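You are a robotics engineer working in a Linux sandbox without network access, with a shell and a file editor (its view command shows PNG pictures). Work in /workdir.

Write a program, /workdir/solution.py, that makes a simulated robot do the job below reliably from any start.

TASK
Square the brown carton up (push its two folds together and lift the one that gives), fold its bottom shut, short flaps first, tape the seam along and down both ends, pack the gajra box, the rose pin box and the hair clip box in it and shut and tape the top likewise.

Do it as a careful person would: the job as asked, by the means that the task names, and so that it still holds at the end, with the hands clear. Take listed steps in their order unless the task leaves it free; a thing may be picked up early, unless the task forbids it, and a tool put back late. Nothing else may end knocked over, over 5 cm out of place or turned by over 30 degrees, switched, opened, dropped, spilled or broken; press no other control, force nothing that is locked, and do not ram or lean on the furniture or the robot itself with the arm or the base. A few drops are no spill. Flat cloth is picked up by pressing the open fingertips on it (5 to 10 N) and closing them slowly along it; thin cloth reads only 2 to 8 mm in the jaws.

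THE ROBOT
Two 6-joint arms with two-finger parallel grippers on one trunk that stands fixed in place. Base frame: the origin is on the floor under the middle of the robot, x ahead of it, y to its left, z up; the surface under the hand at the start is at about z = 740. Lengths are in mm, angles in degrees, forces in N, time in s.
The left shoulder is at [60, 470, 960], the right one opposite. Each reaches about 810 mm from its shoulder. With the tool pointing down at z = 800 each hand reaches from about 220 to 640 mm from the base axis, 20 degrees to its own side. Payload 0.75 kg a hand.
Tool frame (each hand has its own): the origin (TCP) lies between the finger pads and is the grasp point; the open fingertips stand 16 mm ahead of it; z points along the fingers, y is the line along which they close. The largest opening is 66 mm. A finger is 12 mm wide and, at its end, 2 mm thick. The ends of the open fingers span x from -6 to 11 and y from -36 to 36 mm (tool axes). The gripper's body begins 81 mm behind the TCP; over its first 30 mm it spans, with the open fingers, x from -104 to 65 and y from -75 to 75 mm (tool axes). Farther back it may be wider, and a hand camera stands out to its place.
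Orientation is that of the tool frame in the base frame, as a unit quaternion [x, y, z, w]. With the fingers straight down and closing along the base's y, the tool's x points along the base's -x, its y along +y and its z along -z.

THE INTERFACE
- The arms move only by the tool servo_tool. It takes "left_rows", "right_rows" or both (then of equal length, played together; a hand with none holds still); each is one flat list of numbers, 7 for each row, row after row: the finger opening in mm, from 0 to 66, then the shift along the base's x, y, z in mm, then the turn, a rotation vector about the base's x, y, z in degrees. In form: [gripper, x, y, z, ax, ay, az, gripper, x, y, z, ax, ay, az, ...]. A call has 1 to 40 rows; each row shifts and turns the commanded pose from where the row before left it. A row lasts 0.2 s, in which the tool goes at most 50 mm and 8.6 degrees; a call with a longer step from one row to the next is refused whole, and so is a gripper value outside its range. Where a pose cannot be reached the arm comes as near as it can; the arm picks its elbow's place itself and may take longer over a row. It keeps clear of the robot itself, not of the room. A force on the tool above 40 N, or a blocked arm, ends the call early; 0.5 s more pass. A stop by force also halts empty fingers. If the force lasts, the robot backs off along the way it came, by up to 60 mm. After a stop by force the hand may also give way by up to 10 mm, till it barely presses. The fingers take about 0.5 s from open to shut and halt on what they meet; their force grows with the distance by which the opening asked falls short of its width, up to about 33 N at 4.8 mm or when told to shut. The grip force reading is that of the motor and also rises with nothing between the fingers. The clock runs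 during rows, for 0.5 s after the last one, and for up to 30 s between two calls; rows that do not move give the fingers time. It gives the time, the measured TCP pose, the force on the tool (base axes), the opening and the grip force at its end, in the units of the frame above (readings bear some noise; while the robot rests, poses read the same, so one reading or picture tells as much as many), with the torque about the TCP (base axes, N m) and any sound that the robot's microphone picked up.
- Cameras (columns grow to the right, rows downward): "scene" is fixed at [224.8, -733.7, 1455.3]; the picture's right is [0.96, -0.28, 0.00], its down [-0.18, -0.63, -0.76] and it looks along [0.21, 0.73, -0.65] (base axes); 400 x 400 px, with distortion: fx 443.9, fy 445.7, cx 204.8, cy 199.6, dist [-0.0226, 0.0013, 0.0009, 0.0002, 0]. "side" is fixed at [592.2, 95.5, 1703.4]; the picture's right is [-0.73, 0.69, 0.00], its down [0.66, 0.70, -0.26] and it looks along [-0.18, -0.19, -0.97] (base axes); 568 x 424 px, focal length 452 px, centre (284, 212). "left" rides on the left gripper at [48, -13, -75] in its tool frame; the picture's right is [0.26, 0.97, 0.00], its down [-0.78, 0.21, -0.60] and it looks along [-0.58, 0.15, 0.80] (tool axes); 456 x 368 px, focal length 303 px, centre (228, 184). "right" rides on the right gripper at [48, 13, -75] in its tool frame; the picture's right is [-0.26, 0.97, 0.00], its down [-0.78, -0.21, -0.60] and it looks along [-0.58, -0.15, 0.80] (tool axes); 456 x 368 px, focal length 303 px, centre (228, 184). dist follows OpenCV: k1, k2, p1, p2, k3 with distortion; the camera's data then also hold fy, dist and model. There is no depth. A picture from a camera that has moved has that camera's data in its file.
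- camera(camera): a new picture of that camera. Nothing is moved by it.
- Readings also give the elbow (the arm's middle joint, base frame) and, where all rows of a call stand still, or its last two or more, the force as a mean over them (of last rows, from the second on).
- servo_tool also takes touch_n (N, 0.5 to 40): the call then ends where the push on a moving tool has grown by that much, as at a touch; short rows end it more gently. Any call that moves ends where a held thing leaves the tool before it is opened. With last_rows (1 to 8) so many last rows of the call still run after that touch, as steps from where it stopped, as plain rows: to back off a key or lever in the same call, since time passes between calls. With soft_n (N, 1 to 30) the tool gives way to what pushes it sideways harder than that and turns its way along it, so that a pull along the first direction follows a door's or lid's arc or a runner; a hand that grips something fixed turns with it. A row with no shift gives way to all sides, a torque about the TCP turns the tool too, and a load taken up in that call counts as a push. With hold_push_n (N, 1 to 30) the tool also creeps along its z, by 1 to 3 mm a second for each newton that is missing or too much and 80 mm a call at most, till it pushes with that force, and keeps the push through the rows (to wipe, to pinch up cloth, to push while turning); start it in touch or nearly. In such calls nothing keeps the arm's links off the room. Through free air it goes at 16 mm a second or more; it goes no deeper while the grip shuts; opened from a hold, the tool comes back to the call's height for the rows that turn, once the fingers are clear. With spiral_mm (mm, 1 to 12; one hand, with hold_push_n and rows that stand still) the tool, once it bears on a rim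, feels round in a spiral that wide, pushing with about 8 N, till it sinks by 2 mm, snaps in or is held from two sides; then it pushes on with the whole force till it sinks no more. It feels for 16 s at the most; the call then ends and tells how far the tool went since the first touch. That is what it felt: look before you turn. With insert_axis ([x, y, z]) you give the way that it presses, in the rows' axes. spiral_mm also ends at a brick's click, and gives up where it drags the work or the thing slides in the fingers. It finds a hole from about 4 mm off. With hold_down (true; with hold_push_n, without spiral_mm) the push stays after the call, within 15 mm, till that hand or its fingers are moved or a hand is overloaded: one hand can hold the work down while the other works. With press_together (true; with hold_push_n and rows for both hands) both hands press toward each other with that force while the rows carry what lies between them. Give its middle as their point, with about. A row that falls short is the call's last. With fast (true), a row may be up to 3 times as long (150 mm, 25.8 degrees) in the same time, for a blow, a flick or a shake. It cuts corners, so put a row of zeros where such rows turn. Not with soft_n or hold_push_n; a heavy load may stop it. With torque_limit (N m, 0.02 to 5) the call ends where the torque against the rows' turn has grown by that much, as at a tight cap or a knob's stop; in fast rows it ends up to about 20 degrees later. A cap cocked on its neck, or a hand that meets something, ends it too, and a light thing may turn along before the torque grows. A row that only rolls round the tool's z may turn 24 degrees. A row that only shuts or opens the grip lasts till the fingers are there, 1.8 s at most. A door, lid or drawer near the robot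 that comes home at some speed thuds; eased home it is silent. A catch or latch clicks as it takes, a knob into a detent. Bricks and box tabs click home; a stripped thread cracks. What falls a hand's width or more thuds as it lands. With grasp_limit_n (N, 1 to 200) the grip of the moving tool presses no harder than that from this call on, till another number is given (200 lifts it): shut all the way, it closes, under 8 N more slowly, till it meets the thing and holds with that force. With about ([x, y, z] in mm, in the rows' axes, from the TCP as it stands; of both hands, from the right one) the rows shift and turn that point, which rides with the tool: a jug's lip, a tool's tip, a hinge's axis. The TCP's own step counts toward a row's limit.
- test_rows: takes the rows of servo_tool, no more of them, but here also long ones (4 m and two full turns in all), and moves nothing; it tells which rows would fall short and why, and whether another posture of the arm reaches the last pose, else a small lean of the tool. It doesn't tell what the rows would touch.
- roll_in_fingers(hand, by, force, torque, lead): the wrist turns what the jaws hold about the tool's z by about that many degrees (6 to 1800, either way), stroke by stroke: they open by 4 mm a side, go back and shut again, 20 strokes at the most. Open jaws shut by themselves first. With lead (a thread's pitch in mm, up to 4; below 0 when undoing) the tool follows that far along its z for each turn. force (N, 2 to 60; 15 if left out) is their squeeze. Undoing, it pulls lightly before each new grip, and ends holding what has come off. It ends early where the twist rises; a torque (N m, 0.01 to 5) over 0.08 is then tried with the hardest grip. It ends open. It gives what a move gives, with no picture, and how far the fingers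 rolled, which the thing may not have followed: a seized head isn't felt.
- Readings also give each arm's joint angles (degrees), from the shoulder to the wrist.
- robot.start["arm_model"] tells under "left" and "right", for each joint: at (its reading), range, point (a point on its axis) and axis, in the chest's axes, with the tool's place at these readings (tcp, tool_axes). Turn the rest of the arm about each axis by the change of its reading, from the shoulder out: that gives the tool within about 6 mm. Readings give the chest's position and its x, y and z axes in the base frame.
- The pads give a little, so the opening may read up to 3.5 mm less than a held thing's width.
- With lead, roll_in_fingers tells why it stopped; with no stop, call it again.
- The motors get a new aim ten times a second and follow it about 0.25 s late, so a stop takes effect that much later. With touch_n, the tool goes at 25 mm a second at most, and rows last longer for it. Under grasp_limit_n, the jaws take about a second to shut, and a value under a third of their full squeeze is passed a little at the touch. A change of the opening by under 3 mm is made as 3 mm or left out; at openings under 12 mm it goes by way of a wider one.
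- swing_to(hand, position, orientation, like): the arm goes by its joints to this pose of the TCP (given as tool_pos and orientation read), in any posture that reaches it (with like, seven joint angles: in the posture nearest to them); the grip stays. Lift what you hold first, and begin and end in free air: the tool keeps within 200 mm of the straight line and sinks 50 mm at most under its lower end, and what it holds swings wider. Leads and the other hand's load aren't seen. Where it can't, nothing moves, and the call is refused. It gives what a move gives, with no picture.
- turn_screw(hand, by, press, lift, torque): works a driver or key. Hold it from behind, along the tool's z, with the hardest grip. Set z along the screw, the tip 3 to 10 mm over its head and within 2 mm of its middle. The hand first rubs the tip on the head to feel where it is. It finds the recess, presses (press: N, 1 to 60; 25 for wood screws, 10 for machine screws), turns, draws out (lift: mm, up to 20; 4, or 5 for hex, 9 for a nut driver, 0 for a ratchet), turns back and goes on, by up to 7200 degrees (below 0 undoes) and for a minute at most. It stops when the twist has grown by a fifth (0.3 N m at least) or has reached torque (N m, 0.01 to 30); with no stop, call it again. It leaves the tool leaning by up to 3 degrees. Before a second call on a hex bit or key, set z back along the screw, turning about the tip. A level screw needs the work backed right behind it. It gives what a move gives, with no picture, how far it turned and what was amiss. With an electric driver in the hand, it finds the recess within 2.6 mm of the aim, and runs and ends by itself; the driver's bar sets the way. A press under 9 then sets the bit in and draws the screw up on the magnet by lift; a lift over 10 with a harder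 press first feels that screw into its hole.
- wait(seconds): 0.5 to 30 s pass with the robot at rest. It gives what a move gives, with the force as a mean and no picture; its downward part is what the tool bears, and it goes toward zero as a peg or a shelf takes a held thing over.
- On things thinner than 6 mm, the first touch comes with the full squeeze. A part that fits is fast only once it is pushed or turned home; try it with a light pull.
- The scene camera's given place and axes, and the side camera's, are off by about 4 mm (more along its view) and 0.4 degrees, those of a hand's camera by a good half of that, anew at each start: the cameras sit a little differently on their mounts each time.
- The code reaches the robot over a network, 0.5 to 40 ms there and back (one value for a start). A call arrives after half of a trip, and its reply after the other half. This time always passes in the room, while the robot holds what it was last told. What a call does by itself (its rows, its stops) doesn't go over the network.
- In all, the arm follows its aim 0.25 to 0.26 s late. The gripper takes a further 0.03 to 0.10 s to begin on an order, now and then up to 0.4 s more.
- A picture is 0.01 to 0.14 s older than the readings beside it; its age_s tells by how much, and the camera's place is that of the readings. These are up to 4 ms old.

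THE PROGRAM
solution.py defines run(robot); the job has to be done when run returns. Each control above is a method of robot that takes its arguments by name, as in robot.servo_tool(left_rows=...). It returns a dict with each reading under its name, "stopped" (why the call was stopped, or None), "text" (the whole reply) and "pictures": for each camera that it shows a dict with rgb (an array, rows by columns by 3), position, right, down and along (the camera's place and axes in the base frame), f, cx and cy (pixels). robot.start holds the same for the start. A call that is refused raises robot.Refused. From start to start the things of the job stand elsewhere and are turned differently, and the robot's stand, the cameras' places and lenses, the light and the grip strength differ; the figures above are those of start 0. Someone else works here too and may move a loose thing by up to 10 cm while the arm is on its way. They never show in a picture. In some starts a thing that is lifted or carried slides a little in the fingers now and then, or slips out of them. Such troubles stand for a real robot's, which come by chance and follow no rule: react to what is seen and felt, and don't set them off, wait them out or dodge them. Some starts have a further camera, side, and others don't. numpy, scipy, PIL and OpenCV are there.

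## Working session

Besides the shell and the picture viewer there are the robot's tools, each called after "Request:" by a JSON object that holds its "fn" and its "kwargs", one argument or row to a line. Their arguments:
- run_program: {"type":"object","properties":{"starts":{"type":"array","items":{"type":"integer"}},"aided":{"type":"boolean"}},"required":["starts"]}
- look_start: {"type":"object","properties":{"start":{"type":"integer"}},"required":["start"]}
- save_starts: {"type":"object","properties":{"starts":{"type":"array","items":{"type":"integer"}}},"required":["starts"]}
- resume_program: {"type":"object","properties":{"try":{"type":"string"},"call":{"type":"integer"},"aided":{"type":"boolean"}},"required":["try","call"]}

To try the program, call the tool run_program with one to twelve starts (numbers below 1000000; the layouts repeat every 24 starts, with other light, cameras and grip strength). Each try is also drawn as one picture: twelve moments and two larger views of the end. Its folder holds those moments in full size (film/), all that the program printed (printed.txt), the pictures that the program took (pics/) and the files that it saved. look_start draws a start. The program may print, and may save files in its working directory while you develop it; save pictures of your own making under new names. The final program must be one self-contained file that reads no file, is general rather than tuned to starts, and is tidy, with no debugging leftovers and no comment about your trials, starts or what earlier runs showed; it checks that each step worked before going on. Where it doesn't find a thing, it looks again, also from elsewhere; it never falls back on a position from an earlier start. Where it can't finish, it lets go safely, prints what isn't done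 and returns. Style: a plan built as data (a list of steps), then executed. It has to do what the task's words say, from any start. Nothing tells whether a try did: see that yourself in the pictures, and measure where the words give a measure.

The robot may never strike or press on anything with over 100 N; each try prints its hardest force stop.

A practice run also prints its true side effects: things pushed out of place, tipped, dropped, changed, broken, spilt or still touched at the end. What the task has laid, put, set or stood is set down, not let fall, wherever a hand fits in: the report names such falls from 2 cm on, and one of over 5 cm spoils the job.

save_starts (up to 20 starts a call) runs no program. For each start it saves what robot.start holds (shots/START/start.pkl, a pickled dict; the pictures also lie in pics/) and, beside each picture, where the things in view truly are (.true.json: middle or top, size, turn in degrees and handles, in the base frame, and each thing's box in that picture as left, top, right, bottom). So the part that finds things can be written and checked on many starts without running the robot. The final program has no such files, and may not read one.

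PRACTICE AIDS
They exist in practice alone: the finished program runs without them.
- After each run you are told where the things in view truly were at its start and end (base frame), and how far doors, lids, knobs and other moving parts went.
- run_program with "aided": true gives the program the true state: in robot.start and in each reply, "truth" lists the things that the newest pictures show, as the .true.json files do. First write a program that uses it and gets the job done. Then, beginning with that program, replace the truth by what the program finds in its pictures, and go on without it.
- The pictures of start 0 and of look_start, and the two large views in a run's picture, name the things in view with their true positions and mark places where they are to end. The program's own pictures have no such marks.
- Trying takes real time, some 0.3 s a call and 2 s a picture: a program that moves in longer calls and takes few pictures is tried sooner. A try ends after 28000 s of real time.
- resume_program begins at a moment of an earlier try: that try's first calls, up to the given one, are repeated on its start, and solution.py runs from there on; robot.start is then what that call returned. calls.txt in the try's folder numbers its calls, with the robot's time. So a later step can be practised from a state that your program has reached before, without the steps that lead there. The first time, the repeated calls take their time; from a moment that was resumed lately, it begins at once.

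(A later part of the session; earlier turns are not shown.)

```bash
cd /workdir && md5sum solution.py bak/final_e93.py runs/143_start168/solution.py; ls -d runs/14[3-9]_*; python3 t60.py 143 m.png 168 170 172 174 176 178; python3 t60.py 143 m2.png 180 182 184 186 188 190; python3 t61.py 143 m3.png 168 170 172 174 176 178 180 182 184 186 188 190
```

```text
9b6e8f9200ad394e65fb14dea28526cc  solution.py
9b6e8f9200ad394e65fb14dea28526cc  bak/final_e93.py
9b6e8f9200ad394e65fb14dea28526cc  runs/143_start168/solution.py
runs/143_start168
runs/143_start170
runs/143_start172
runs/143_start174
runs/143_start176
runs/143_start178
runs/143_start180
runs/143_start182
runs/143_start184
runs/143_start186
runs/143_start188
runs/143_start190
168 [327, 669]
170 [317, 741]
172 [505, 849]
174 [370, 743]
176 [315, 715]
178 [330, 713]
180 [323, 648]
182 [316, 643]
184 [438, 831]
186 [313, 658]
188 [319, 666]
190 [332, 657]
```

View /workdir/m.png

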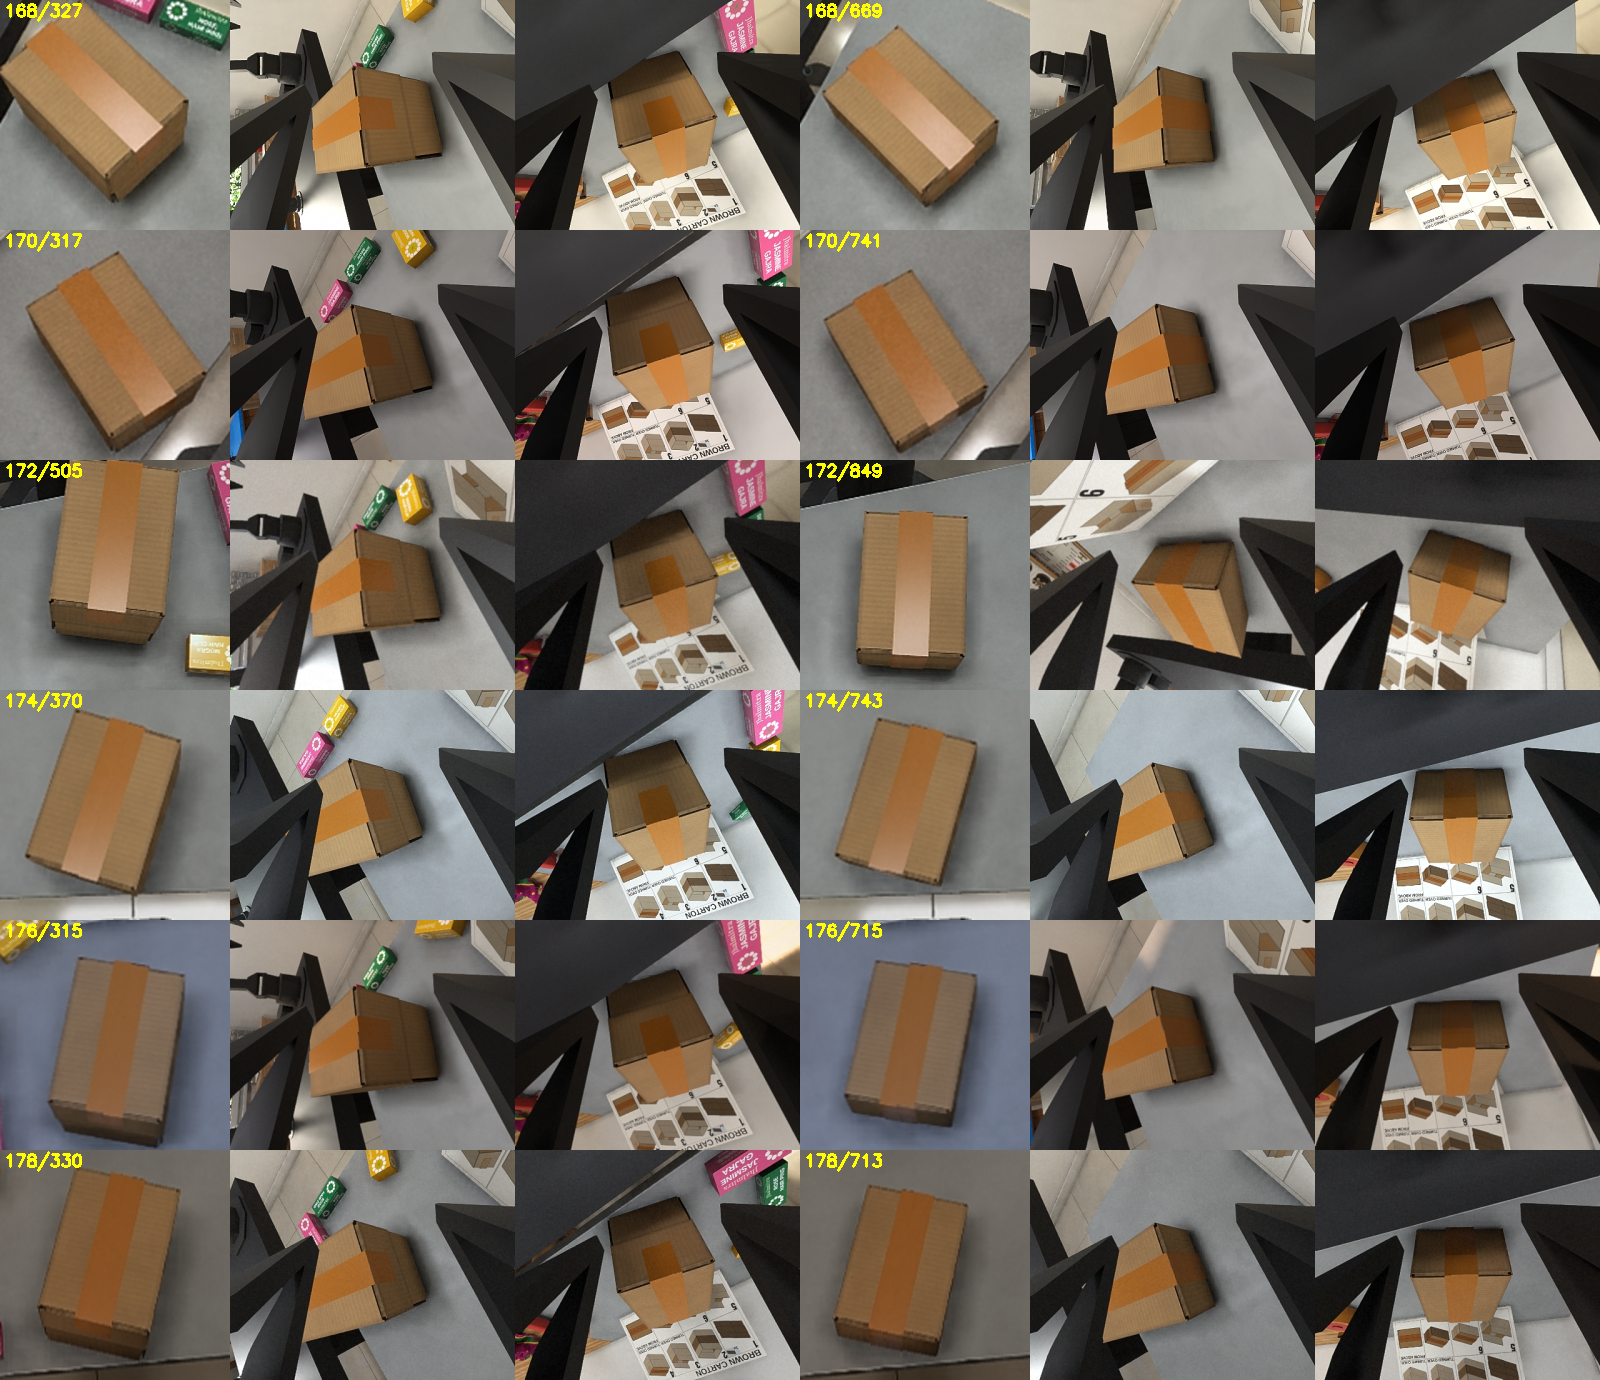

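View /workdir/m2.png

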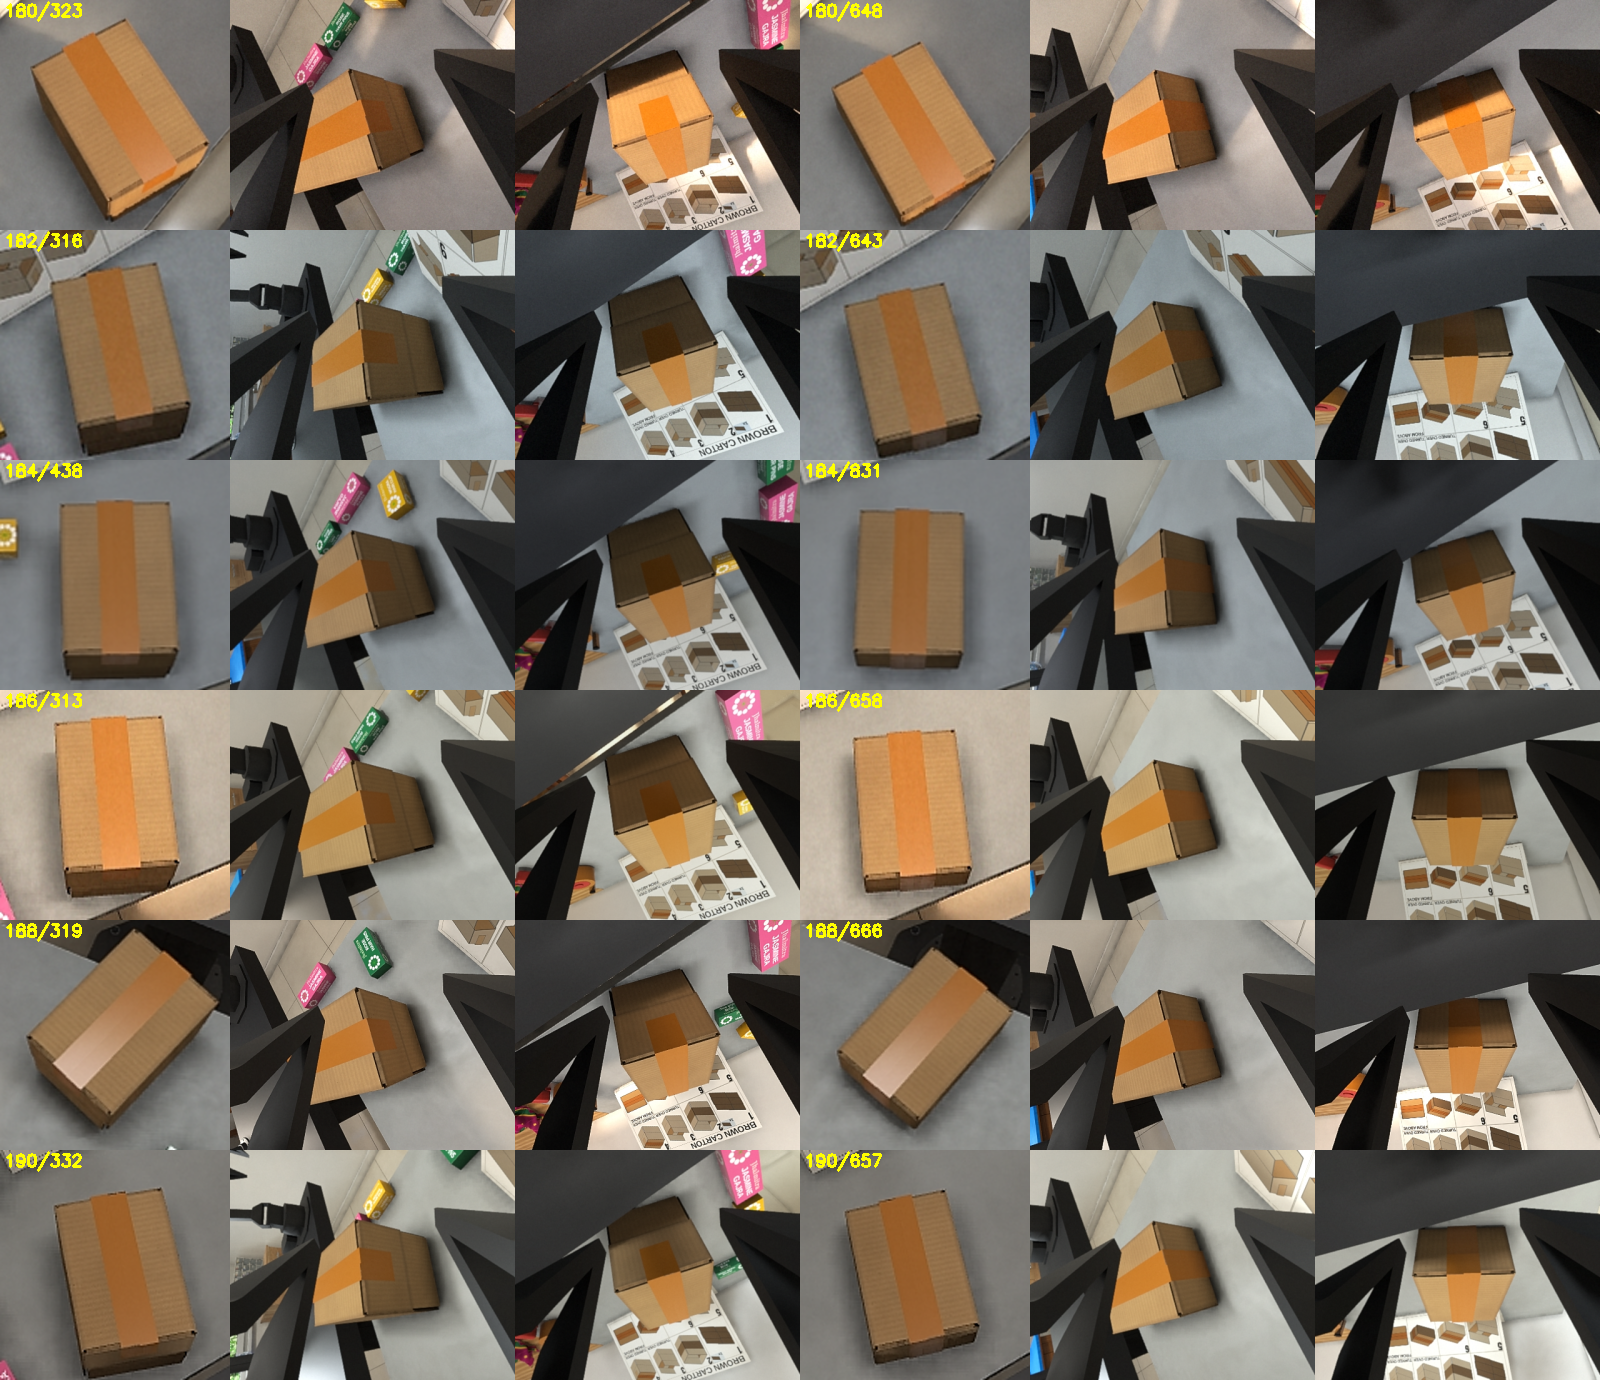

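View /workdir/m3.png

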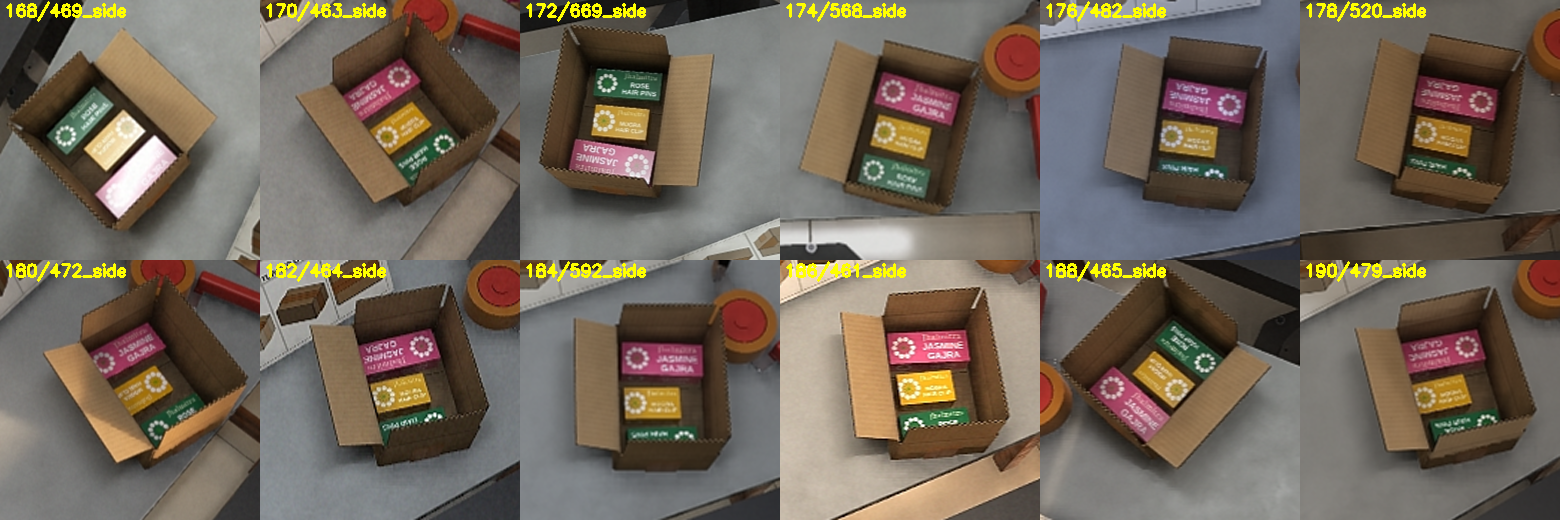

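Request:
{"fn": "run_program", "kwargs": {
  "starts": [169,171,173,175,177,179,181,183,185,187,189,191]
}}

```text
start 169: the program ran to its end; ended at 1439 s after 626 calls; force stops 0; side effects: none; picture: runs/144_start169/film.png
truly, at the start (base frame, mm): brown carton middle [399.0, -132.0, 742.0], turned -96.0 degrees; gajra box middle [331.0, 94.0, 758.0], turned -88.0 degrees; brown carton inside top [360.0, -128.0, 813.0], turned -96.0 degrees; rose pin box middle [476.0, 47.0, 755.0], turned -46.0 degrees; hair clip box middle [611.0, 98.0, 757.0], turned 100.0 degrees; brown carton back top flap middle [466.0, -280.0, 751.0], turned to 0.0 degrees (shut 90.0, open 0.0); brown carton back wall middle [385.0, -271.0, 751.0], turned to 178.0 degrees (shut 90.0, open 0.0); brown carton back bottom flap middle [304.0, -263.0, 751.0], turned to 0.0 degrees (shut 90.0, open 0.0); brown carton left bottom flap middle [325.0, -94.0, 748.0], turned to 0.0 degrees (shut 90.0, open 0.0); brown carton front top flap middle [480.0, -140.0, 742.0], turned to 0.0 degrees (shut 90.0, open 0.0); brown carton left wall middle [402.0, -102.0, 748.0], turned to 2.0 degrees (shut 90.0, open 0.0); red tape gun middle [471.0, -481.0, 769.0], turned 2.0 degrees; brown carton left top flap middle [479.0, -110.0, 748.0], turned to 0.0 degrees (shut 90.0, open 0.0); brown carton front bottom flap middle [318.0, -124.0, 742.0], turned to 0.0 degrees (shut 90.0, open 0.0); carton leaflet middle [741.0, -231.0, 873.0], turned -89.0 degrees
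truly, at the end (base frame, mm): brown carton middle [352.0, -88.0, 787.0], turned 160.0 degrees; silk kerchief middle [463.0, -741.0, 765.0], its own corners [[355.0, -760.0, 804.0], [375.0, -645.0, 740.0], [603.0, -779.0, 741.0], [513.0, -865.0, 776.0]], 27% lying open; red tape gun middle [480.0, -478.0, 769.0], turned 7.0 degrees; brown carton back top flap middle [388.0, 14.0, 833.0], turned to 90.3 degrees (shut 90.0, open 0.0); brown carton back wall middle [400.0, 48.0, 787.0], turned to 90.5 degrees (shut 90.0, open 0.0); brown carton right top flap middle [314.0, 2.0, 829.0], turned to 90.0 degrees (shut 90.0, open 0.0)
truly, parts that move: brown carton back top flap turns from 90 (shut) to 0 (open) degrees: 0 at the start, -117.7 to 90.3 on the way, 90.3 at the end; brown carton back wall turns from 90 (shut) to 0 (open) degrees: 178 at the start, 45 to 178 on the way, 90.5 at the end; brown carton back bottom flap turns from 90 (shut) to 0 (open) degrees: 0 at the start, -2 to 90.4 on the way, 90 at the end; brown carton left bottom flap turns from 90 (shut) to 0 (open) degrees: 0 at the start, -0.4 to 138.1 on the way, 89.7 at the end; brown carton front top flap turns from 90 (shut) to 0 (open) degrees: 0 at the start, -0.6 to 90.3 on the way, 90.2 at the end; brown carton left wall turns from 90 (shut) to 0 (open) degrees: 2 at the start, 2 to 135 on the way, 89.5 at the end; brown carton left top flap turns from 90 (shut) to 0 (open) degrees: 0 at the start, 0 to 129.1 on the way, 90 at the end; brown carton front bottom flap turns from 90 (shut) to 0 (open) degrees: 0 at the start, 0 to 90.4 on the way, 90 at the end
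The carton is packed and taped shut.

start 171: the program ran to its end; ended at 2239 s after 978 calls; force stops 0; side effects: none; picture: runs/144_start171/film.png
truly, at the start (base frame, mm): brown carton middle [445.0, -131.0, 742.0], turned -96.0 degrees; gajra box middle [299.0, 128.0, 758.0], turned -166.0 degrees; brown carton inside top [406.0, -126.0, 813.0], turned -96.0 degrees; rose pin box middle [430.0, 150.0, 755.0], turned -90.0 degrees; hair clip box middle [459.0, 25.0, 757.0], turned -10.0 degrees; brown carton front bottom flap middle [364.0, -122.0, 742.0], turned to 0.0 degrees (shut 90.0, open 0.0); brown carton left bottom flap middle [371.0, -93.0, 748.0], turned to 0.0 degrees (shut 90.0, open 0.0); brown carton back bottom flap middle [349.0, -261.0, 751.0], turned to 0.0 degrees (shut 90.0, open 0.0); brown carton right bottom flap middle [350.0, -292.0, 744.0], turned to -0.0 degrees (shut 90.0, open 0.0); brown carton left wall middle [448.0, -101.0, 748.0], turned to 2.0 degrees (shut 90.0, open 0.0); brown carton back wall middle [430.0, -270.0, 751.0], turned to 178.0 degrees (shut 90.0, open 0.0); brown carton right wall middle [427.0, -300.0, 744.0], turned to 2.0 degrees (shut 90.0, open 0.0); brown carton left top flap middle [525.0, -109.0, 748.0], turned to 0.0 degrees (shut 90.0, open 0.0); brown carton front top flap middle [526.0, -139.0, 742.0], turned to 0.0 degrees (shut 90.0, open 0.0); brown carton back top flap middle [511.0, -278.0, 751.0], turned to 0.0 degrees (shut 90.0, open 0.0); brown carton right top flap middle [504.0, -308.0, 744.0], turned to -0.0 degrees (shut 90.0, open 0.0)
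truly, at the end (base frame, mm): brown carton middle [351.0, -87.0, 787.0], turned 164.0 degrees; red tape gun middle [424.0, -485.0, 769.0], turned 4.0 degrees; brown carton front top flap middle [361.0, -53.0, 833.0], turned to 90.1 degrees (shut 90.0, open 0.0); brown carton left top flap middle [432.0, -37.0, 829.0], turned to 90.0 degrees (shut 90.0, open 0.0); silk kerchief middle [413.0, -691.0, 765.0], its own corners [[305.0, -710.0, 804.0], [325.0, -595.0, 740.0], [553.0, -729.0, 741.0], [463.0, -815.0, 776.0]], 27% lying open; brown carton back wall middle [387.0, 52.0, 787.0], turned to 91.7 degrees (shut 90.0, open 0.0); brown carton back top flap middle [377.0, 18.0, 833.0], turned to 90.3 degrees (shut 90.0, open 0.0); brown carton right top flap middle [306.0, 2.0, 829.0], turned to 90.0 degrees (shut 90.0, open 0.0)
truly, parts that move: brown carton front bottom flap turns from 90 (shut) to 0 (open) degrees: 0 at the start, 0 to 90.4 on the way, 89.9 at the end; brown carton left bottom flap turns from 90 (shut) to 0 (open) degrees: 0 at the start, 0 to 133.4 on the way, 89.7 at the end; brown carton back bottom flap turns from 90 (shut) to 0 (open) degrees: 0 at the start, -1.6 to 90.4 on the way, 90 at the end; brown carton right bottom flap turns from 90 (shut) to 0 (open) degrees: -0 at the start, -0 to 132.7 on the way, 89.7 at the end; brown carton left wall turns from 90 (shut) to 0 (open) degrees: 2 at the start, 2 to 135 on the way, 88.3 at the end; brown carton back wall turns from 90 (shut) to 0 (open) degrees: 178 at the start, 45 to 178 on the way, 91.7 at the end; brown carton right wall turns from 90 (shut) to 0 (open) degrees: 2 at the start, 2 to 135 on the way, 88.3 at the end; brown carton left top flap turns from 90 (shut) to 0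 (open) degrees: 0 at the start, -1 to 129 on the way, 90 at the end
Trying to shut and tape the bottom: the gun has slipped or caught on the carton.
Trying to shut and tape the bottom: stopped in row 8 (right hand): the held thing left the tool.
The carton is packed and taped shut.

start 173: the program ran to its end; ended at 2031 s after 916 calls; force stops 0; side effects: none; picture: runs/144_start173/film.png
truly, at the start (base frame, mm): gajra box middle [353.0, 4.0, 758.0], turned -86.0 degrees; brown carton inside top [403.0, -216.0, 813.0], turned -90.0 degrees; rose pin box middle [453.0, 4.0, 755.0], turned -95.0 degrees; hair clip box middle [595.0, -95.0, 757.0], turned 84.0 degrees; brown carton back bottom flap middle [362.0, -356.0, 751.0], turned to 0.0 degrees (shut 90.0, open 0.0); brown carton back wall middle [443.0, -356.0, 751.0], turned to 178.0 degrees (shut 90.0, open 0.0); brown carton right bottom flap middle [366.0, -386.0, 744.0], turned to -0.0 degrees (shut 90.0, open 0.0); brown carton front bottom flap middle [362.0, -216.0, 742.0], turned to 0.0 degrees (shut 90.0, open 0.0); brown carton left bottom flap middle [366.0, -186.0, 748.0], turned to 0.0 degrees (shut 90.0, open 0.0); brown carton right wall middle [443.0, -386.0, 744.0], turned to 2.0 degrees (shut 90.0, open 0.0); brown carton left wall middle [443.0, -186.0, 748.0], turned to 2.0 degrees (shut 90.0, open 0.0); brown carton back top flap middle [524.0, -356.0, 751.0], turned to 0.0 degrees (shut 90.0, open 0.0); brown carton right top flap middle [520.0, -386.0, 744.0], turned to -0.0 degrees (shut 90.0, open 0.0); brown carton front top flap middle [524.0, -216.0, 742.0], turned to 0.0 degrees (shut 90.0, open 0.0); brown carton left top flap middle [520.0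, -186.0, 748.0], turned to 0.0 degrees (shut 90.0, open 0.0); red tape gun middle [462.0, -587.0, 769.0], turned 2.0 degrees
truly, at the end (base frame, mm): brown carton middle [360.0, -123.0, 787.0], turned 159.0 degrees; red tape gun middle [480.0, -592.0, 769.0], turned 1.0 degrees; brown carton front top flap middle [372.0, -89.0, 833.0], turned to 90.3 degrees (shut 90.0, open 0.0)
truly, parts that move: brown carton back bottom flap turns from 90 (shut) to 0 (open) degrees: 0 at the start, -4.7 to 90.4 on the way, 90 at the end; brown carton back wall turns from 90 (shut) to 0 (open) degrees: 178 at the start, 45 to 178 on the way, 90.3 at the end; brown carton right bottom flap turns from 90 (shut) to 0 (open) degrees: -0 at the start, -0 to 138.6 on the way, 89.8 at the end; brown carton front bottom flap turns from 90 (shut) to 0 (open) degrees: 0 at the start, -0.1 to 90.4 on the way, 90 at the end; brown carton left bottom flap turns from 90 (shut) to 0 (open) degrees: 0 at the start, -6.4 to 138.7 on the way, 89.7 at the end; brown carton right wall turns from 90 (shut) to 0 (open) degrees: 2 at the start, 2 to 135 on the way, 89.7 at the end; brown carton left wall turns from 90 (shut) to 0 (open) degrees: 2 at the start, 2 to 135 on the way, 89.7 at the end; brown carton back top flap turns from 90 (shut) to 0 (open) degrees: 0 at the start, -117.6 to 90.4 on the way, 90.3 at the end
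Trying to shut and tape the bottom: stopped (right hand): the held thing left the tool.
Trying to shut and tape the bottom: stopped in row 17 (right hand): the held thing left the tool.
Trying to shut and tape the top: the tape does not stick to the seam.
Trying to shut and tape the top: stopped in row 14 (right hand): the held thing left the tool.
The carton is packed and taped shut.

start 175: the program ran to its end; ended at 1797 s after 802 calls; force stops 0; side effects: none; picture: runs/144_start175/film.png
truly, at the start (base frame, mm): brown carton middle [407.0, -83.0, 742.0], turned -70.0 degrees; gajra box middle [349.0, 160.0, 758.0], turned -168.0 degrees; brown carton inside top [370.0, -97.0, 813.0], turned -70.0 degrees; rose pin box middle [494.0, 107.0, 755.0], turned 159.0 degrees; hair clip box middle [644.0, 159.0, 757.0], turned -176.0 degrees; brown carton left bottom flap middle [324.0, -82.0, 748.0], turned to 0.0 degrees (shut 90.0, open 0.0); brown carton front bottom flap middle [331.0, -112.0, 742.0], turned to 0.0 degrees (shut 90.0, open 0.0); brown carton back bottom flap middle [379.0, -243.0, 751.0], turned to 0.0 degrees (shut 90.0, open 0.0); brown carton left wall middle [396.0, -55.0, 748.0], turned to 2.0 degrees (shut 90.0, open 0.0); brown carton back wall middle [456.0, -215.0, 751.0], turned to 178.0 degrees (shut 90.0, open 0.0); brown carton right bottom flap middle [393.0, -270.0, 744.0], turned to -0.0 degrees (shut 90.0, open 0.0); brown carton right wall middle [466.0, -243.0, 744.0], turned to 2.0 degrees (shut 90.0, open 0.0); brown carton left top flap middle [469.0, -28.0, 748.0], turned to 0.0 degrees (shut 90.0, open 0.0); brown carton front top flap middle [483.0, -55.0, 742.0], turned to 0.0 degrees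 (shut 90.0, open 0.0); brown carton back top flap middle [532.0, -186.0, 751.0], turned to 0.0 degrees (shut 90.0, open 0.0); brown carton right top flap middle [539.0, -216.0, 744.0], turned to -0.0 degrees (shut 90.0, open 0.0)
truly, at the end (base frame, mm): brown carton middle [366.0, -94.0, 787.0], turned 165.0 degrees; silk kerchief middle [463.0, -641.0, 765.0], its own corners [[355.0, -660.0, 804.0], [375.0, -545.0, 740.0], [603.0, -679.0, 741.0], [513.0, -765.0, 776.0]], 27% lying open; red tape gun middle [455.0, -449.0, 769.0], turned -11.0 degrees; brown carton back wall middle [401.0, 45.0, 787.0], turned to 90.6 degrees (shut 90.0, open 0.0); brown carton back top flap middle [392.0, 11.0, 833.0], turned to 90.3 degrees (shut 90.0, open 0.0)
truly, parts that move: brown carton left bottom flap turns from 90 (shut) to 0 (open) degrees: 0 at the start, -0.3 to 132.7 on the way, 89.8 at the end; brown carton front bottom flap turns from 90 (shut) to 0 (open) degrees: 0 at the start, -0.1 to 90.4 on the way, 90 at the end; brown carton back bottom flap turns from 90 (shut) to 0 (open) degrees: 0 at the start, -0.2 to 90.4 on the way, 90 at the end; brown carton left wall turns from 90 (shut) to 0 (open) degrees: 2 at the start, 2 to 135 on the way, 89.4 at the end; brown carton back wall turns from 90 (shut) to 0 (open) degrees: 178 at the start, 45 to 178 on the way, 90.6 at the end; brown carton right bottom flap turns from 90 (shut) to 0 (open) degrees: -0 at the start, -0 to 134.2 on the way, 89.7 at the end; brown carton right wall turns from 90 (shut) to 0 (open) degrees: 2 at the start, 2 to 135 on the way, 89.4 at the end; brown carton left top flap turns from 90 (shut) to 0 (open) degrees: 0 at the start, 0 to 128.4 on the way, 90 at the end
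Trying to shut and tape the top: the tape does not stick to the seam.
The carton is packed and taped shut.

start 177: the program ran to its end; ended at 1598 s after 731 calls; force stops 0; side effects: none; picture: runs/144_start177/film.png
truly, at the start (base frame, mm): brown carton middle [424.0, -131.0, 742.0], turned -102.0 degrees; gajra box middle [384.0, 162.0, 758.0], turned -173.0 degrees; brown carton inside top [386.0, -123.0, 813.0], turned -102.0 degrees; rose pin box middle [500.0, 32.0, 755.0], turned -174.0 degrees; hair clip box middle [626.0, 151.0, 757.0], turned -68.0 degrees; brown carton left bottom flap middle [355.0, -85.0, 748.0], turned to 0.0 degrees (shut 90.0, open 0.0); brown carton front bottom flap middle [345.0, -114.0, 742.0], turned to 0.0 degrees (shut 90.0, open 0.0); brown carton back bottom flap middle [315.0, -250.0, 751.0], turned to 0.0 degrees (shut 90.0, open 0.0); brown carton left wall middle [431.0, -102.0, 748.0], turned to 2.0 degrees (shut 90.0, open 0.0); brown carton back wall middle [394.0, -268.0, 751.0], turned to 178.0 degrees (shut 90.0, open 0.0); brown carton right bottom flap middle [312.0, -280.0, 744.0], turned to -0.0 degrees (shut 90.0, open 0.0); brown carton right wall middle [388.0, -297.0, 744.0], turned to 2.0 degrees (shut 90.0, open 0.0); brown carton left top flap middle [506.0, -118.0, 748.0], turned to 0.0 degrees (shut 90.0, open 0.0); brown carton front top flap middle [504.0, -149.0, 742.0], turned to 0.0 degrees (shut 90.0, open 0.0); brown carton back top flap middle [474.0, -285.0, 751.0], turned to 0.0 degrees (shut 90.0, open 0.0); brown carton right top flap middle [463.0, -314.0, 744.0], turned to -0.0 degrees (shut 90.0, open 0.0)
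truly, at the end (base frame, mm): brown carton middle [354.0, -83.0, 787.0], turned 160.0 degrees; red tape gun middle [455.0, -470.0, 769.0], turned -14.0 degrees; silk kerchief middle [463.0, -691.0, 765.0], its own corners [[355.0, -710.0, 804.0], [375.0, -595.0, 740.0], [603.0, -729.0, 741.0], [513.0, -815.0, 776.0]], 27% lying open; brown carton back top flap middle [388.0, 19.0, 833.0], turned to 90.3 degrees (shut 90.0, open 0.0); brown carton back wall middle [400.0, 53.0, 787.0], turned to 90.9 degrees (shut 90.0, open 0.0); brown carton right top flap middle [315.0, 7.0, 829.0], turned to 90.0 degrees (shut 90.0, open 0.0)
truly, parts that move: brown carton left bottom flap turns from 90 (shut) to 0 (open) degrees: 0 at the start, 0 to 137 on the way, 89.7 at the end; brown carton front bottom flap turns from 90 (shut) to 0 (open) degrees: 0 at the start, 0 to 90.4 on the way, 89.9 at the end; brown carton back bottom flap turns from 90 (shut) to 0 (open) degrees: 0 at the start, -2.6 to 90.4 on the way, 90 at the end; brown carton left wall turns from 90 (shut) to 0 (open) degrees: 2 at the start, 2 to 135 on the way, 89.1 at the end; brown carton back wall turns from 90 (shut) to 0 (open) degrees: 178 at the start, 45 to 178 on the way, 90.9 at the end; brown carton right bottom flap turns from 90 (shut) to 0 (open) degrees: -0 at the start, -0 to 137.3 on the way, 89.7 at the end; brown carton right wall turns from 90 (shut) to 0 (open) degrees: 2 at the start, 2 to 135 on the way, 89.1 at the end; brown carton left top flap turns from 90 (shut) to 0 (open) degrees: 0 at the start, -0.1 to 129.1 on the way, 90 at the end
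Trying to shut and tape the bottom: the tape does not stick to the wall.
The carton is packed and taped shut.

start 179: the program ran to its end; ended at 1650 s after 694 calls; force stops 0; side effects: none; picture: runs/144_start179/film.png
truly, at the start (base frame, mm): gajra box middle [345.0, 148.0, 758.0], turned -106.0 degrees; brown carton inside top [424.0, -106.0, 813.0], turned -111.0 degrees; rose pin box middle [517.0, 125.0, 755.0], turned -121.0 degrees; hair clip box middle [658.0, 160.0, 757.0], turned 8.0 degrees; brown carton back bottom flap middle [336.0, -222.0, 751.0], turned to 0.0 degrees (shut 90.0, open 0.0); brown carton back wall middle [412.0, -251.0, 751.0], turned to 178.0 degrees (shut 90.0, open 0.0); brown carton right bottom flap middle [329.0, -252.0, 744.0], turned to -0.0 degrees (shut 90.0, open 0.0); brown carton right wall middle [401.0, -279.0, 744.0], turned to 2.0 degrees (shut 90.0, open 0.0); brown carton front bottom flap middle [385.0, -91.0, 742.0], turned to 0.0 degrees (shut 90.0, open 0.0); brown carton left bottom flap middle [399.0, -64.0, 748.0], turned to 0.0 degrees (shut 90.0, open 0.0); brown carton left wall middle [472.0, -92.0, 748.0], turned to 2.0 degrees (shut 90.0, open 0.0); brown carton back top flap middle [488.0, -279.0, 751.0], turned to 0.0 degrees (shut 90.0, open 0.0); brown carton right top flap middle [474.0, -306.0, 744.0], turned to -0.0 degrees (shut 90.0, open 0.0); brown carton front top flap middle [537.0, -149.0, 742.0], turned to 0.0 degrees (shut 90.0, open 0.0); brown carton left top flap middle [544.0, -119.0, 748.0], turned to 0.0 degrees (shut 90.0, open 0.0); carton leaflet middle [728.0, -154.0, 873.0], turned -86.0 degrees
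truly, at the end (base frame, mm): brown carton middle [358.0, -86.0, 787.0], turned 163.0 degrees; brown carton front top flap middle [369.0, -52.0, 833.0], turned to 90.3 degrees (shut 90.0, open 0.0); red tape gun middle [560.0, -486.0, 769.0], turned 7.0 degrees; brown carton back top flap middle [388.0, 18.0, 833.0], turned to 90.3 degrees (shut 90.0, open 0.0); brown carton back wall middle [398.0, 52.0, 787.0], turned to 91.1 degrees (shut 90.0, open 0.0); brown carton right top flap middle [315.0, 3.0, 829.0], turned to 90.0 degrees (shut 90.0, open 0.0); brown carton left top flap middle [441.0, -37.0, 829.0], turned to 90.0 degrees (shut 90.0, open 0.0)
truly, parts that move: brown carton back bottom flap turns from 90 (shut) to 0 (open) degrees: 0 at the start, -0.2 to 90.4 on the way, 90 at the end; brown carton back wall turns from 90 (shut) to 0 (open) degrees: 178 at the start, 45 to 178 on the way, 91.1 at the end; brown carton right bottom flap turns from 90 (shut) to 0 (open) degrees: -0 at the start, -0.1 to 133.5 on the way, 89.7 at the end; brown carton right wall turns from 90 (shut) to 0 (open) degrees: 2 at the start, 2 to 135 on the way, 88.9 at the end; brown carton front bottom flap turns from 90 (shut) to 0 (open) degrees: 0 at the start, -0.2 to 90.4 on the way, 90 at the end; brown carton left bottom flap turns from 90 (shut) to 0 (open) degrees: 0 at the start, 0 to 132.9 on the way, 89.7 at the end; brown carton left wall turns from 90 (shut) to 0 (open) degrees: 2 at the start, 2 to 135 on the way, 88.9 at the end; brown carton back top flap turns from 90 (shut) to 0 (open) degrees: 0 at the start, -116.1 to 90.4 on the way, 90.3 at the end
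The carton is packed and taped shut.

start 181: the program ran to its end; ended at 1499 s after 685 calls; force stops 0; side effects: none; picture: runs/144_start181/film.png
truly, at the start (base frame, mm): brown carton middle [473.0, -22.0, 742.0], turned -97.0 degrees; gajra box middle [318.0, 163.0, 758.0], turned -110.0 degrees; brown carton inside top [434.0, -18.0, 813.0], turned -97.0 degrees; rose pin box middle [441.0, 185.0, 755.0], turned 96.0 degrees; hair clip box middle [594.0, 190.0, 757.0], turned 50.0 degrees; brown carton back bottom flap middle [376.0, -152.0, 751.0], turned to 0.0 degrees (shut 90.0, open 0.0); brown carton front bottom flap middle [392.0, -13.0, 742.0], turned to 0.0 degrees (shut 90.0, open 0.0); brown carton left bottom flap middle [400.0, 17.0, 748.0], turned to 0.0 degrees (shut 90.0, open 0.0); brown carton right bottom flap middle [376.0, -182.0, 744.0], turned to -0.0 degrees (shut 90.0, open 0.0); brown carton back wall middle [457.0, -161.0, 751.0], turned to 178.0 degrees (shut 90.0, open 0.0); brown carton left wall middle [477.0, 8.0, 748.0], turned to 2.0 degrees (shut 90.0, open 0.0); brown carton right wall middle [453.0, -191.0, 744.0], turned to 2.0 degrees (shut 90.0, open 0.0); brown carton back top flap middle [538.0, -171.0, 751.0], turned to 0.0 degrees (shut 90.0, open 0.0); brown carton front top flap middle [554.0, -32.0, 742.0], turned to 0.0 degrees (shut 90.0, open 0.0); brown carton left top flap middle [554.0, -2.0, 748.0], turned to 0.0 degrees (shut 90.0, open 0.0); brown carton right top flap middle [530.0, -200.0, 744.0], turned to -0.0 degrees (shut 90.0, open 0.0)
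truly, at the end (base frame, mm): brown carton middle [353.0, -87.0, 787.0], turned 161.0 degrees; red tape gun middle [466.0, -420.0, 769.0], turned -7.0 degrees; brown carton front top flap middle [365.0, -54.0, 833.0], turned to 90.2 degrees (shut 90.0, open 0.0); silk kerchief middle [463.0, -641.0, 765.0], its own corners [[355.0, -660.0, 804.0], [375.0, -545.0, 740.0], [603.0, -679.0, 741.0], [513.0, -765.0, 776.0]], 27% lying open; brown carton left top flap middle [438.0, -42.0, 829.0], turned to 90.0 degrees (shut 90.0, open 0.0); brown carton back top flap middle [387.0, 15.0, 833.0], turned to 90.3 degrees (shut 90.0, open 0.0); brown carton back wall middle [399.0, 49.0, 787.0], turned to 91.3 degrees (shut 90.0, open 0.0); brown carton right top flap middle [314.0, 3.0, 829.0], turned to 90.0 degrees (shut 90.0, open 0.0)
truly, parts that move: brown carton back bottom flap turns from 90 (shut) to 0 (open) degrees: 0 at the start, -0.7 to 90.4 on the way, 89.9 at the end; brown carton front bottom flap turns from 90 (shut) to 0 (open) degrees: 0 at the start, -0.6 to 90.4 on the way, 90 at the end; brown carton left bottom flap turns from 90 (shut) to 0 (open) degrees: 0 at the start, 0 to 135 on the way, 89.7 at the end; brown carton right bottom flap turns from 90 (shut) to 0 (open) degrees: -0 at the start, -0 to 135.5 on the way, 89.7 at the end; brown carton back wall turns from 90 (shut) to 0 (open) degrees: 178 at the start, 45 to 178 on the way, 91.3 at the end; brown carton left wall turns from 90 (shut) to 0 (open) degrees: 2 at the start, 2 to 135 on the way, 88.7 at the end; brown carton right wall turns from 90 (shut) to 0 (open) degrees: 2 at the start, 2 to 135 on the way, 88.7 at the end; brown carton back top flap turns from 90 (shut) to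 0 (open) degrees: 0 at the start, -114.4 to 90.4 on the way, 90.3 at the end
Trying to shut and tape the bottom: stopped in row 9 (right hand): the held thing left the tool.
Trying to pack the rose pin box: stopped in row 6 (right hand): the held thing left the tool.
Trying to shut and tape the top: stopped in row 8 (right hand): the held thing left the tool.
The carton is packed and taped shut.

start 183: the program ran to its end; ended at 1402 s after 620 calls; force stops 0; side effects: none; picture: runs/144_start183/film.png
truly, at the start (base frame, mm): brown carton middle [416.0, -94.0, 742.0], turned -71.0 degrees; gajra box middle [318.0, 163.0, 758.0], turned -73.0 degrees; brown carton inside top [379.0, -106.0, 813.0], turned -71.0 degrees; rose pin box middle [450.0, 147.0, 755.0], turned 49.0 degrees; hair clip box middle [685.0, 143.0, 757.0], turned 45.0 degrees; brown carton back bottom flap middle [384.0, -252.0, 751.0], turned to 0.0 degrees (shut 90.0, open 0.0); brown carton back wall middle [461.0, -226.0, 751.0], turned to 178.0 degrees (shut 90.0, open 0.0); brown carton front bottom flap middle [339.0, -119.0, 742.0], turned to 0.0 degrees (shut 90.0, open 0.0); brown carton left bottom flap middle [333.0, -90.0, 748.0], turned to 0.0 degrees (shut 90.0, open 0.0); brown carton left wall middle [407.0, -65.0, 748.0], turned to 2.0 degrees (shut 90.0, open 0.0); brown carton back top flap middle [538.0, -200.0, 751.0], turned to 0.0 degrees (shut 90.0, open 0.0); brown carton front top flap middle [493.0, -68.0, 742.0], turned to 0.0 degrees (shut 90.0, open 0.0); brown carton left top flap middle [480.0, -40.0, 748.0], turned to 0.0 degrees (shut 90.0, open 0.0); red tape gun middle [440.0, -410.0, 769.0], turned 3.0 degrees; carton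 leaflet middle [727.0, -184.0, 873.0], turned -88.0 degrees
truly, at the end (base frame, mm): brown carton middle [350.0, -82.0, 787.0], turned 161.0 degrees; red tape gun middle [446.0, -420.0, 769.0], turned -6.0 degrees; silk kerchief middle [463.0, -641.0, 765.0], its own corners [[355.0, -660.0, 804.0], [375.0, -545.0, 740.0], [603.0, -679.0, 741.0], [513.0, -765.0, 776.0]], 27% lying open
truly, parts that move: brown carton back bottom flap turns from 90 (shut) to 0 (open) degrees: 0 at the start, -0.7 to 90.3 on the way, 90 at the end; brown carton back wall turns from 90 (shut) to 0 (open) degrees: 178 at the start, 45 to 178 on the way, 90.9 at the end; brown carton front bottom flap turns from 90 (shut) to 0 (open) degrees: 0 at the start, -0.3 to 90.4 on the way, 90 at the end; brown carton left bottom flap turns from 90 (shut) to 0 (open) degrees: 0 at the start, 0 to 135.7 on the way, 89.7 at the end; brown carton left wall turns from 90 (shut) to 0 (open) degrees: 2 at the start, 2 to 135 on the way, 89.1 at the end; brown carton back top flap turns from 90 (shut) to 0 (open) degrees: 0 at the start, -110.9 to 90.4 on the way, 90.3 at the end; brown carton front top flap turns from 90 (shut) to 0 (open) degrees: 0 at the start, -0.6 to 90.3 on the way, 90.2 at the end; brown carton left top flap turns from 90 (shut) to 0 (open) degrees: 0 at the start, -0.7 to 129.2 on the way, 90 at the end
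The carton is packed and taped shut.

start 185: the program ran to its end; ended at 1467 s after 673 calls; force stops 0; side effects: none; picture: runs/144_start185/film.png
truly, at the start (base frame, mm): brown carton middle [424.0, -127.0, 742.0], turned -61.0 degrees; gajra box middle [380.0, 127.0, 758.0], turned 101.0 degrees; brown carton inside top [389.0, -146.0, 813.0], turned -61.0 degrees; rose pin box middle [528.0, 96.0, 755.0], turned -76.0 degrees; hair clip box middle [674.0, 127.0, 757.0], turned -154.0 degrees; brown carton front bottom flap middle [353.0, -166.0, 742.0], turned to 0.0 degrees (shut 90.0, open 0.0); brown carton left bottom flap middle [341.0, -138.0, 748.0], turned to 0.0 degrees (shut 90.0, open 0.0); brown carton back bottom flap middle [421.0, -288.0, 751.0], turned to 0.0 degrees (shut 90.0, open 0.0); brown carton left wall middle [409.0, -100.0, 748.0], turned to 2.0 degrees (shut 90.0, open 0.0); brown carton back wall middle [492.0, -249.0, 751.0], turned to 178.0 degrees (shut 90.0, open 0.0); brown carton right bottom flap middle [439.0, -313.0, 744.0], turned to -0.0 degrees (shut 90.0, open 0.0); brown carton left top flap middle [477.0, -63.0, 748.0], turned to 0.0 degrees (shut 90.0, open 0.0); brown carton front top flap middle [495.0, -87.0, 742.0], turned to 0.0 degrees (shut 90.0, open 0.0); brown carton back top flap middle [563.0, -209.0, 751.0], turned to 0.0 degrees (shut 90.0, open 0.0); red tape gun middle [483.0, -486.0, 769.0], turned 8.0 degrees; carton leaflet middle [773.0, -220.0, 873.0], turned -87.0 degrees
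truly, at the end (base frame, mm): brown carton middle [392.0, -86.0, 787.0], turned 156.0 degrees; red tape gun middle [478.0, -493.0, 769.0], turned 10.0 degrees; brown carton front top flap middle [406.0, -54.0, 833.0], turned to 90.1 degrees (shut 90.0, open 0.0); brown carton right top flap middle [360.0, 7.0, 829.0], turned to 90.0 degrees (shut 90.0, open 0.0)
truly, parts that move: brown carton front bottom flap turns from 90 (shut) to 0 (open) degrees: 0 at the start, -0.5 to 90.4 on the way, 90 at the end; brown carton left bottom flap turns from 90 (shut) to 0 (open) degrees: 0 at the start, -0.4 to 136.1 on the way, 89.7 at the end; brown carton back bottom flap turns from 90 (shut) to 0 (open) degrees: 0 at the start, -2.8 to 90.4 on the way, 90 at the end; brown carton left wall turns from 90 (shut) to 0 (open) degrees: 2 at the start, 2 to 135 on the way, 89.3 at the end; brown carton back wall turns from 90 (shut) to 0 (open) degrees: 178 at the start, 45 to 178 on the way, 90.7 at the end; brown carton right bottom flap turns from 90 (shut) to 0 (open) degrees: -0 at the start, -0 to 136.9 on the way, 89.8 at the end; brown carton left top flap turns from 90 (shut) to 0 (open) degrees: 0 at the start, 0 to 129.1 on the way, 90 at the end; brown carton front top flap turns from 90 (shut) to 0 (open) degrees: 0 at the start, -1 to 90.3 on the way, 90.1 at the end
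Trying to shut and tape the bottom: stopped in row 29 (right hand): the held thing left the tool.
Trying to shut and tape the top: stopped in row 18 (right hand): the held thing left the tool.
The carton is packed and taped shut.

start 187: the program ran to its end; ended at 1433 s after 625 calls; force stops 0; side effects: none; picture: runs/144_start187/film.png
truly, at the start (base frame, mm): brown carton middle [354.0, -72.0, 742.0], turned -73.0 degrees; gajra box middle [352.0, 137.0, 758.0], turned 131.0 degrees; brown carton inside top [316.0, -83.0, 813.0], turned -73.0 degrees; rose pin box middle [525.0, 14.0, 755.0], turned 72.0 degrees; hair clip box middle [478.0, 164.0, 757.0], turned -63.0 degrees; brown carton back wall middle [395.0, -206.0, 751.0], turned to 178.0 degrees (shut 90.0, open 0.0); brown carton back top flap middle [473.0, -182.0, 751.0], turned to 0.0 degrees (shut 90.0, open 0.0); brown carton back bottom flap middle [317.0, -229.0, 751.0], turned to 0.0 degrees (shut 90.0, open 0.0); brown carton left wall middle [346.0, -43.0, 748.0], turned to 2.0 degrees (shut 90.0, open 0.0); brown carton front top flap middle [432.0, -48.0, 742.0], turned to 0.0 degrees (shut 90.0, open 0.0); brown carton front bottom flap middle [276.0, -95.0, 742.0], turned to 0.0 degrees (shut 90.0, open 0.0); brown carton left top flap middle [420.0, -21.0, 748.0], turned to 0.0 degrees (shut 90.0, open 0.0); brown carton left bottom flap middle [272.0, -65.0, 748.0], turned to 0.0 degrees (shut 90.0, open 0.0); carton leaflet middle [684.0, -123.0, 873.0], turned -90.0 degrees; red tape gun middle [534.0, -429.0, 769.0], turned 0.0 degrees
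truly, at the end (base frame, mm): brown carton middle [357.0, -85.0, 787.0], turned 162.0 degrees; silk kerchief middle [463.0, -641.0, 765.0], its own corners [[355.0, -660.0, 804.0], [375.0, -545.0, 740.0], [603.0, -679.0, 741.0], [513.0, -765.0, 776.0]], 27% lying open; red tape gun middle [556.0, -440.0, 769.0], turned -9.0 degrees
truly, parts that move: brown carton back wall turns from 90 (shut) to 0 (open) degrees: 178 at the start, 45 to 178 on the way, 90.5 at the end; brown carton back top flap turns from 90 (shut) to 0 (open) degrees: 0 at the start, -113.4 to 90.4 on the way, 90.3 at the end; brown carton back bottom flap turns from 90 (shut) to 0 (open) degrees: 0 at the start, -1.4 to 90.4 on the way, 90 at the end; brown carton left wall turns from 90 (shut) to 0 (open) degrees: 2 at the start, 2 to 135 on the way, 89.5 at the end; brown carton front top flap turns from 90 (shut) to 0 (open) degrees: 0 at the start, -0.8 to 90.4 on the way, 90.2 at the end; brown carton front bottom flap turns from 90 (shut) to 0 (open) degrees: 0 at the start, -0.3 to 90.4 on the way, 90 at the end; brown carton left top flap turns from 90 (shut) to 0 (open) degrees: 0 at the start, 0 to 129.1 on the way, 90 at the end; brown carton left bottom flap turns from 90 (shut) to 0 (open) degrees: 0 at the start, -0.2 to 136.5 on the way, 89.7 at the end
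The carton is packed and taped shut.

start 189: the program ran to its end; ended at 1945 s after 859 calls; force stops 0; side effects: none; picture: runs/144_start189/film.png
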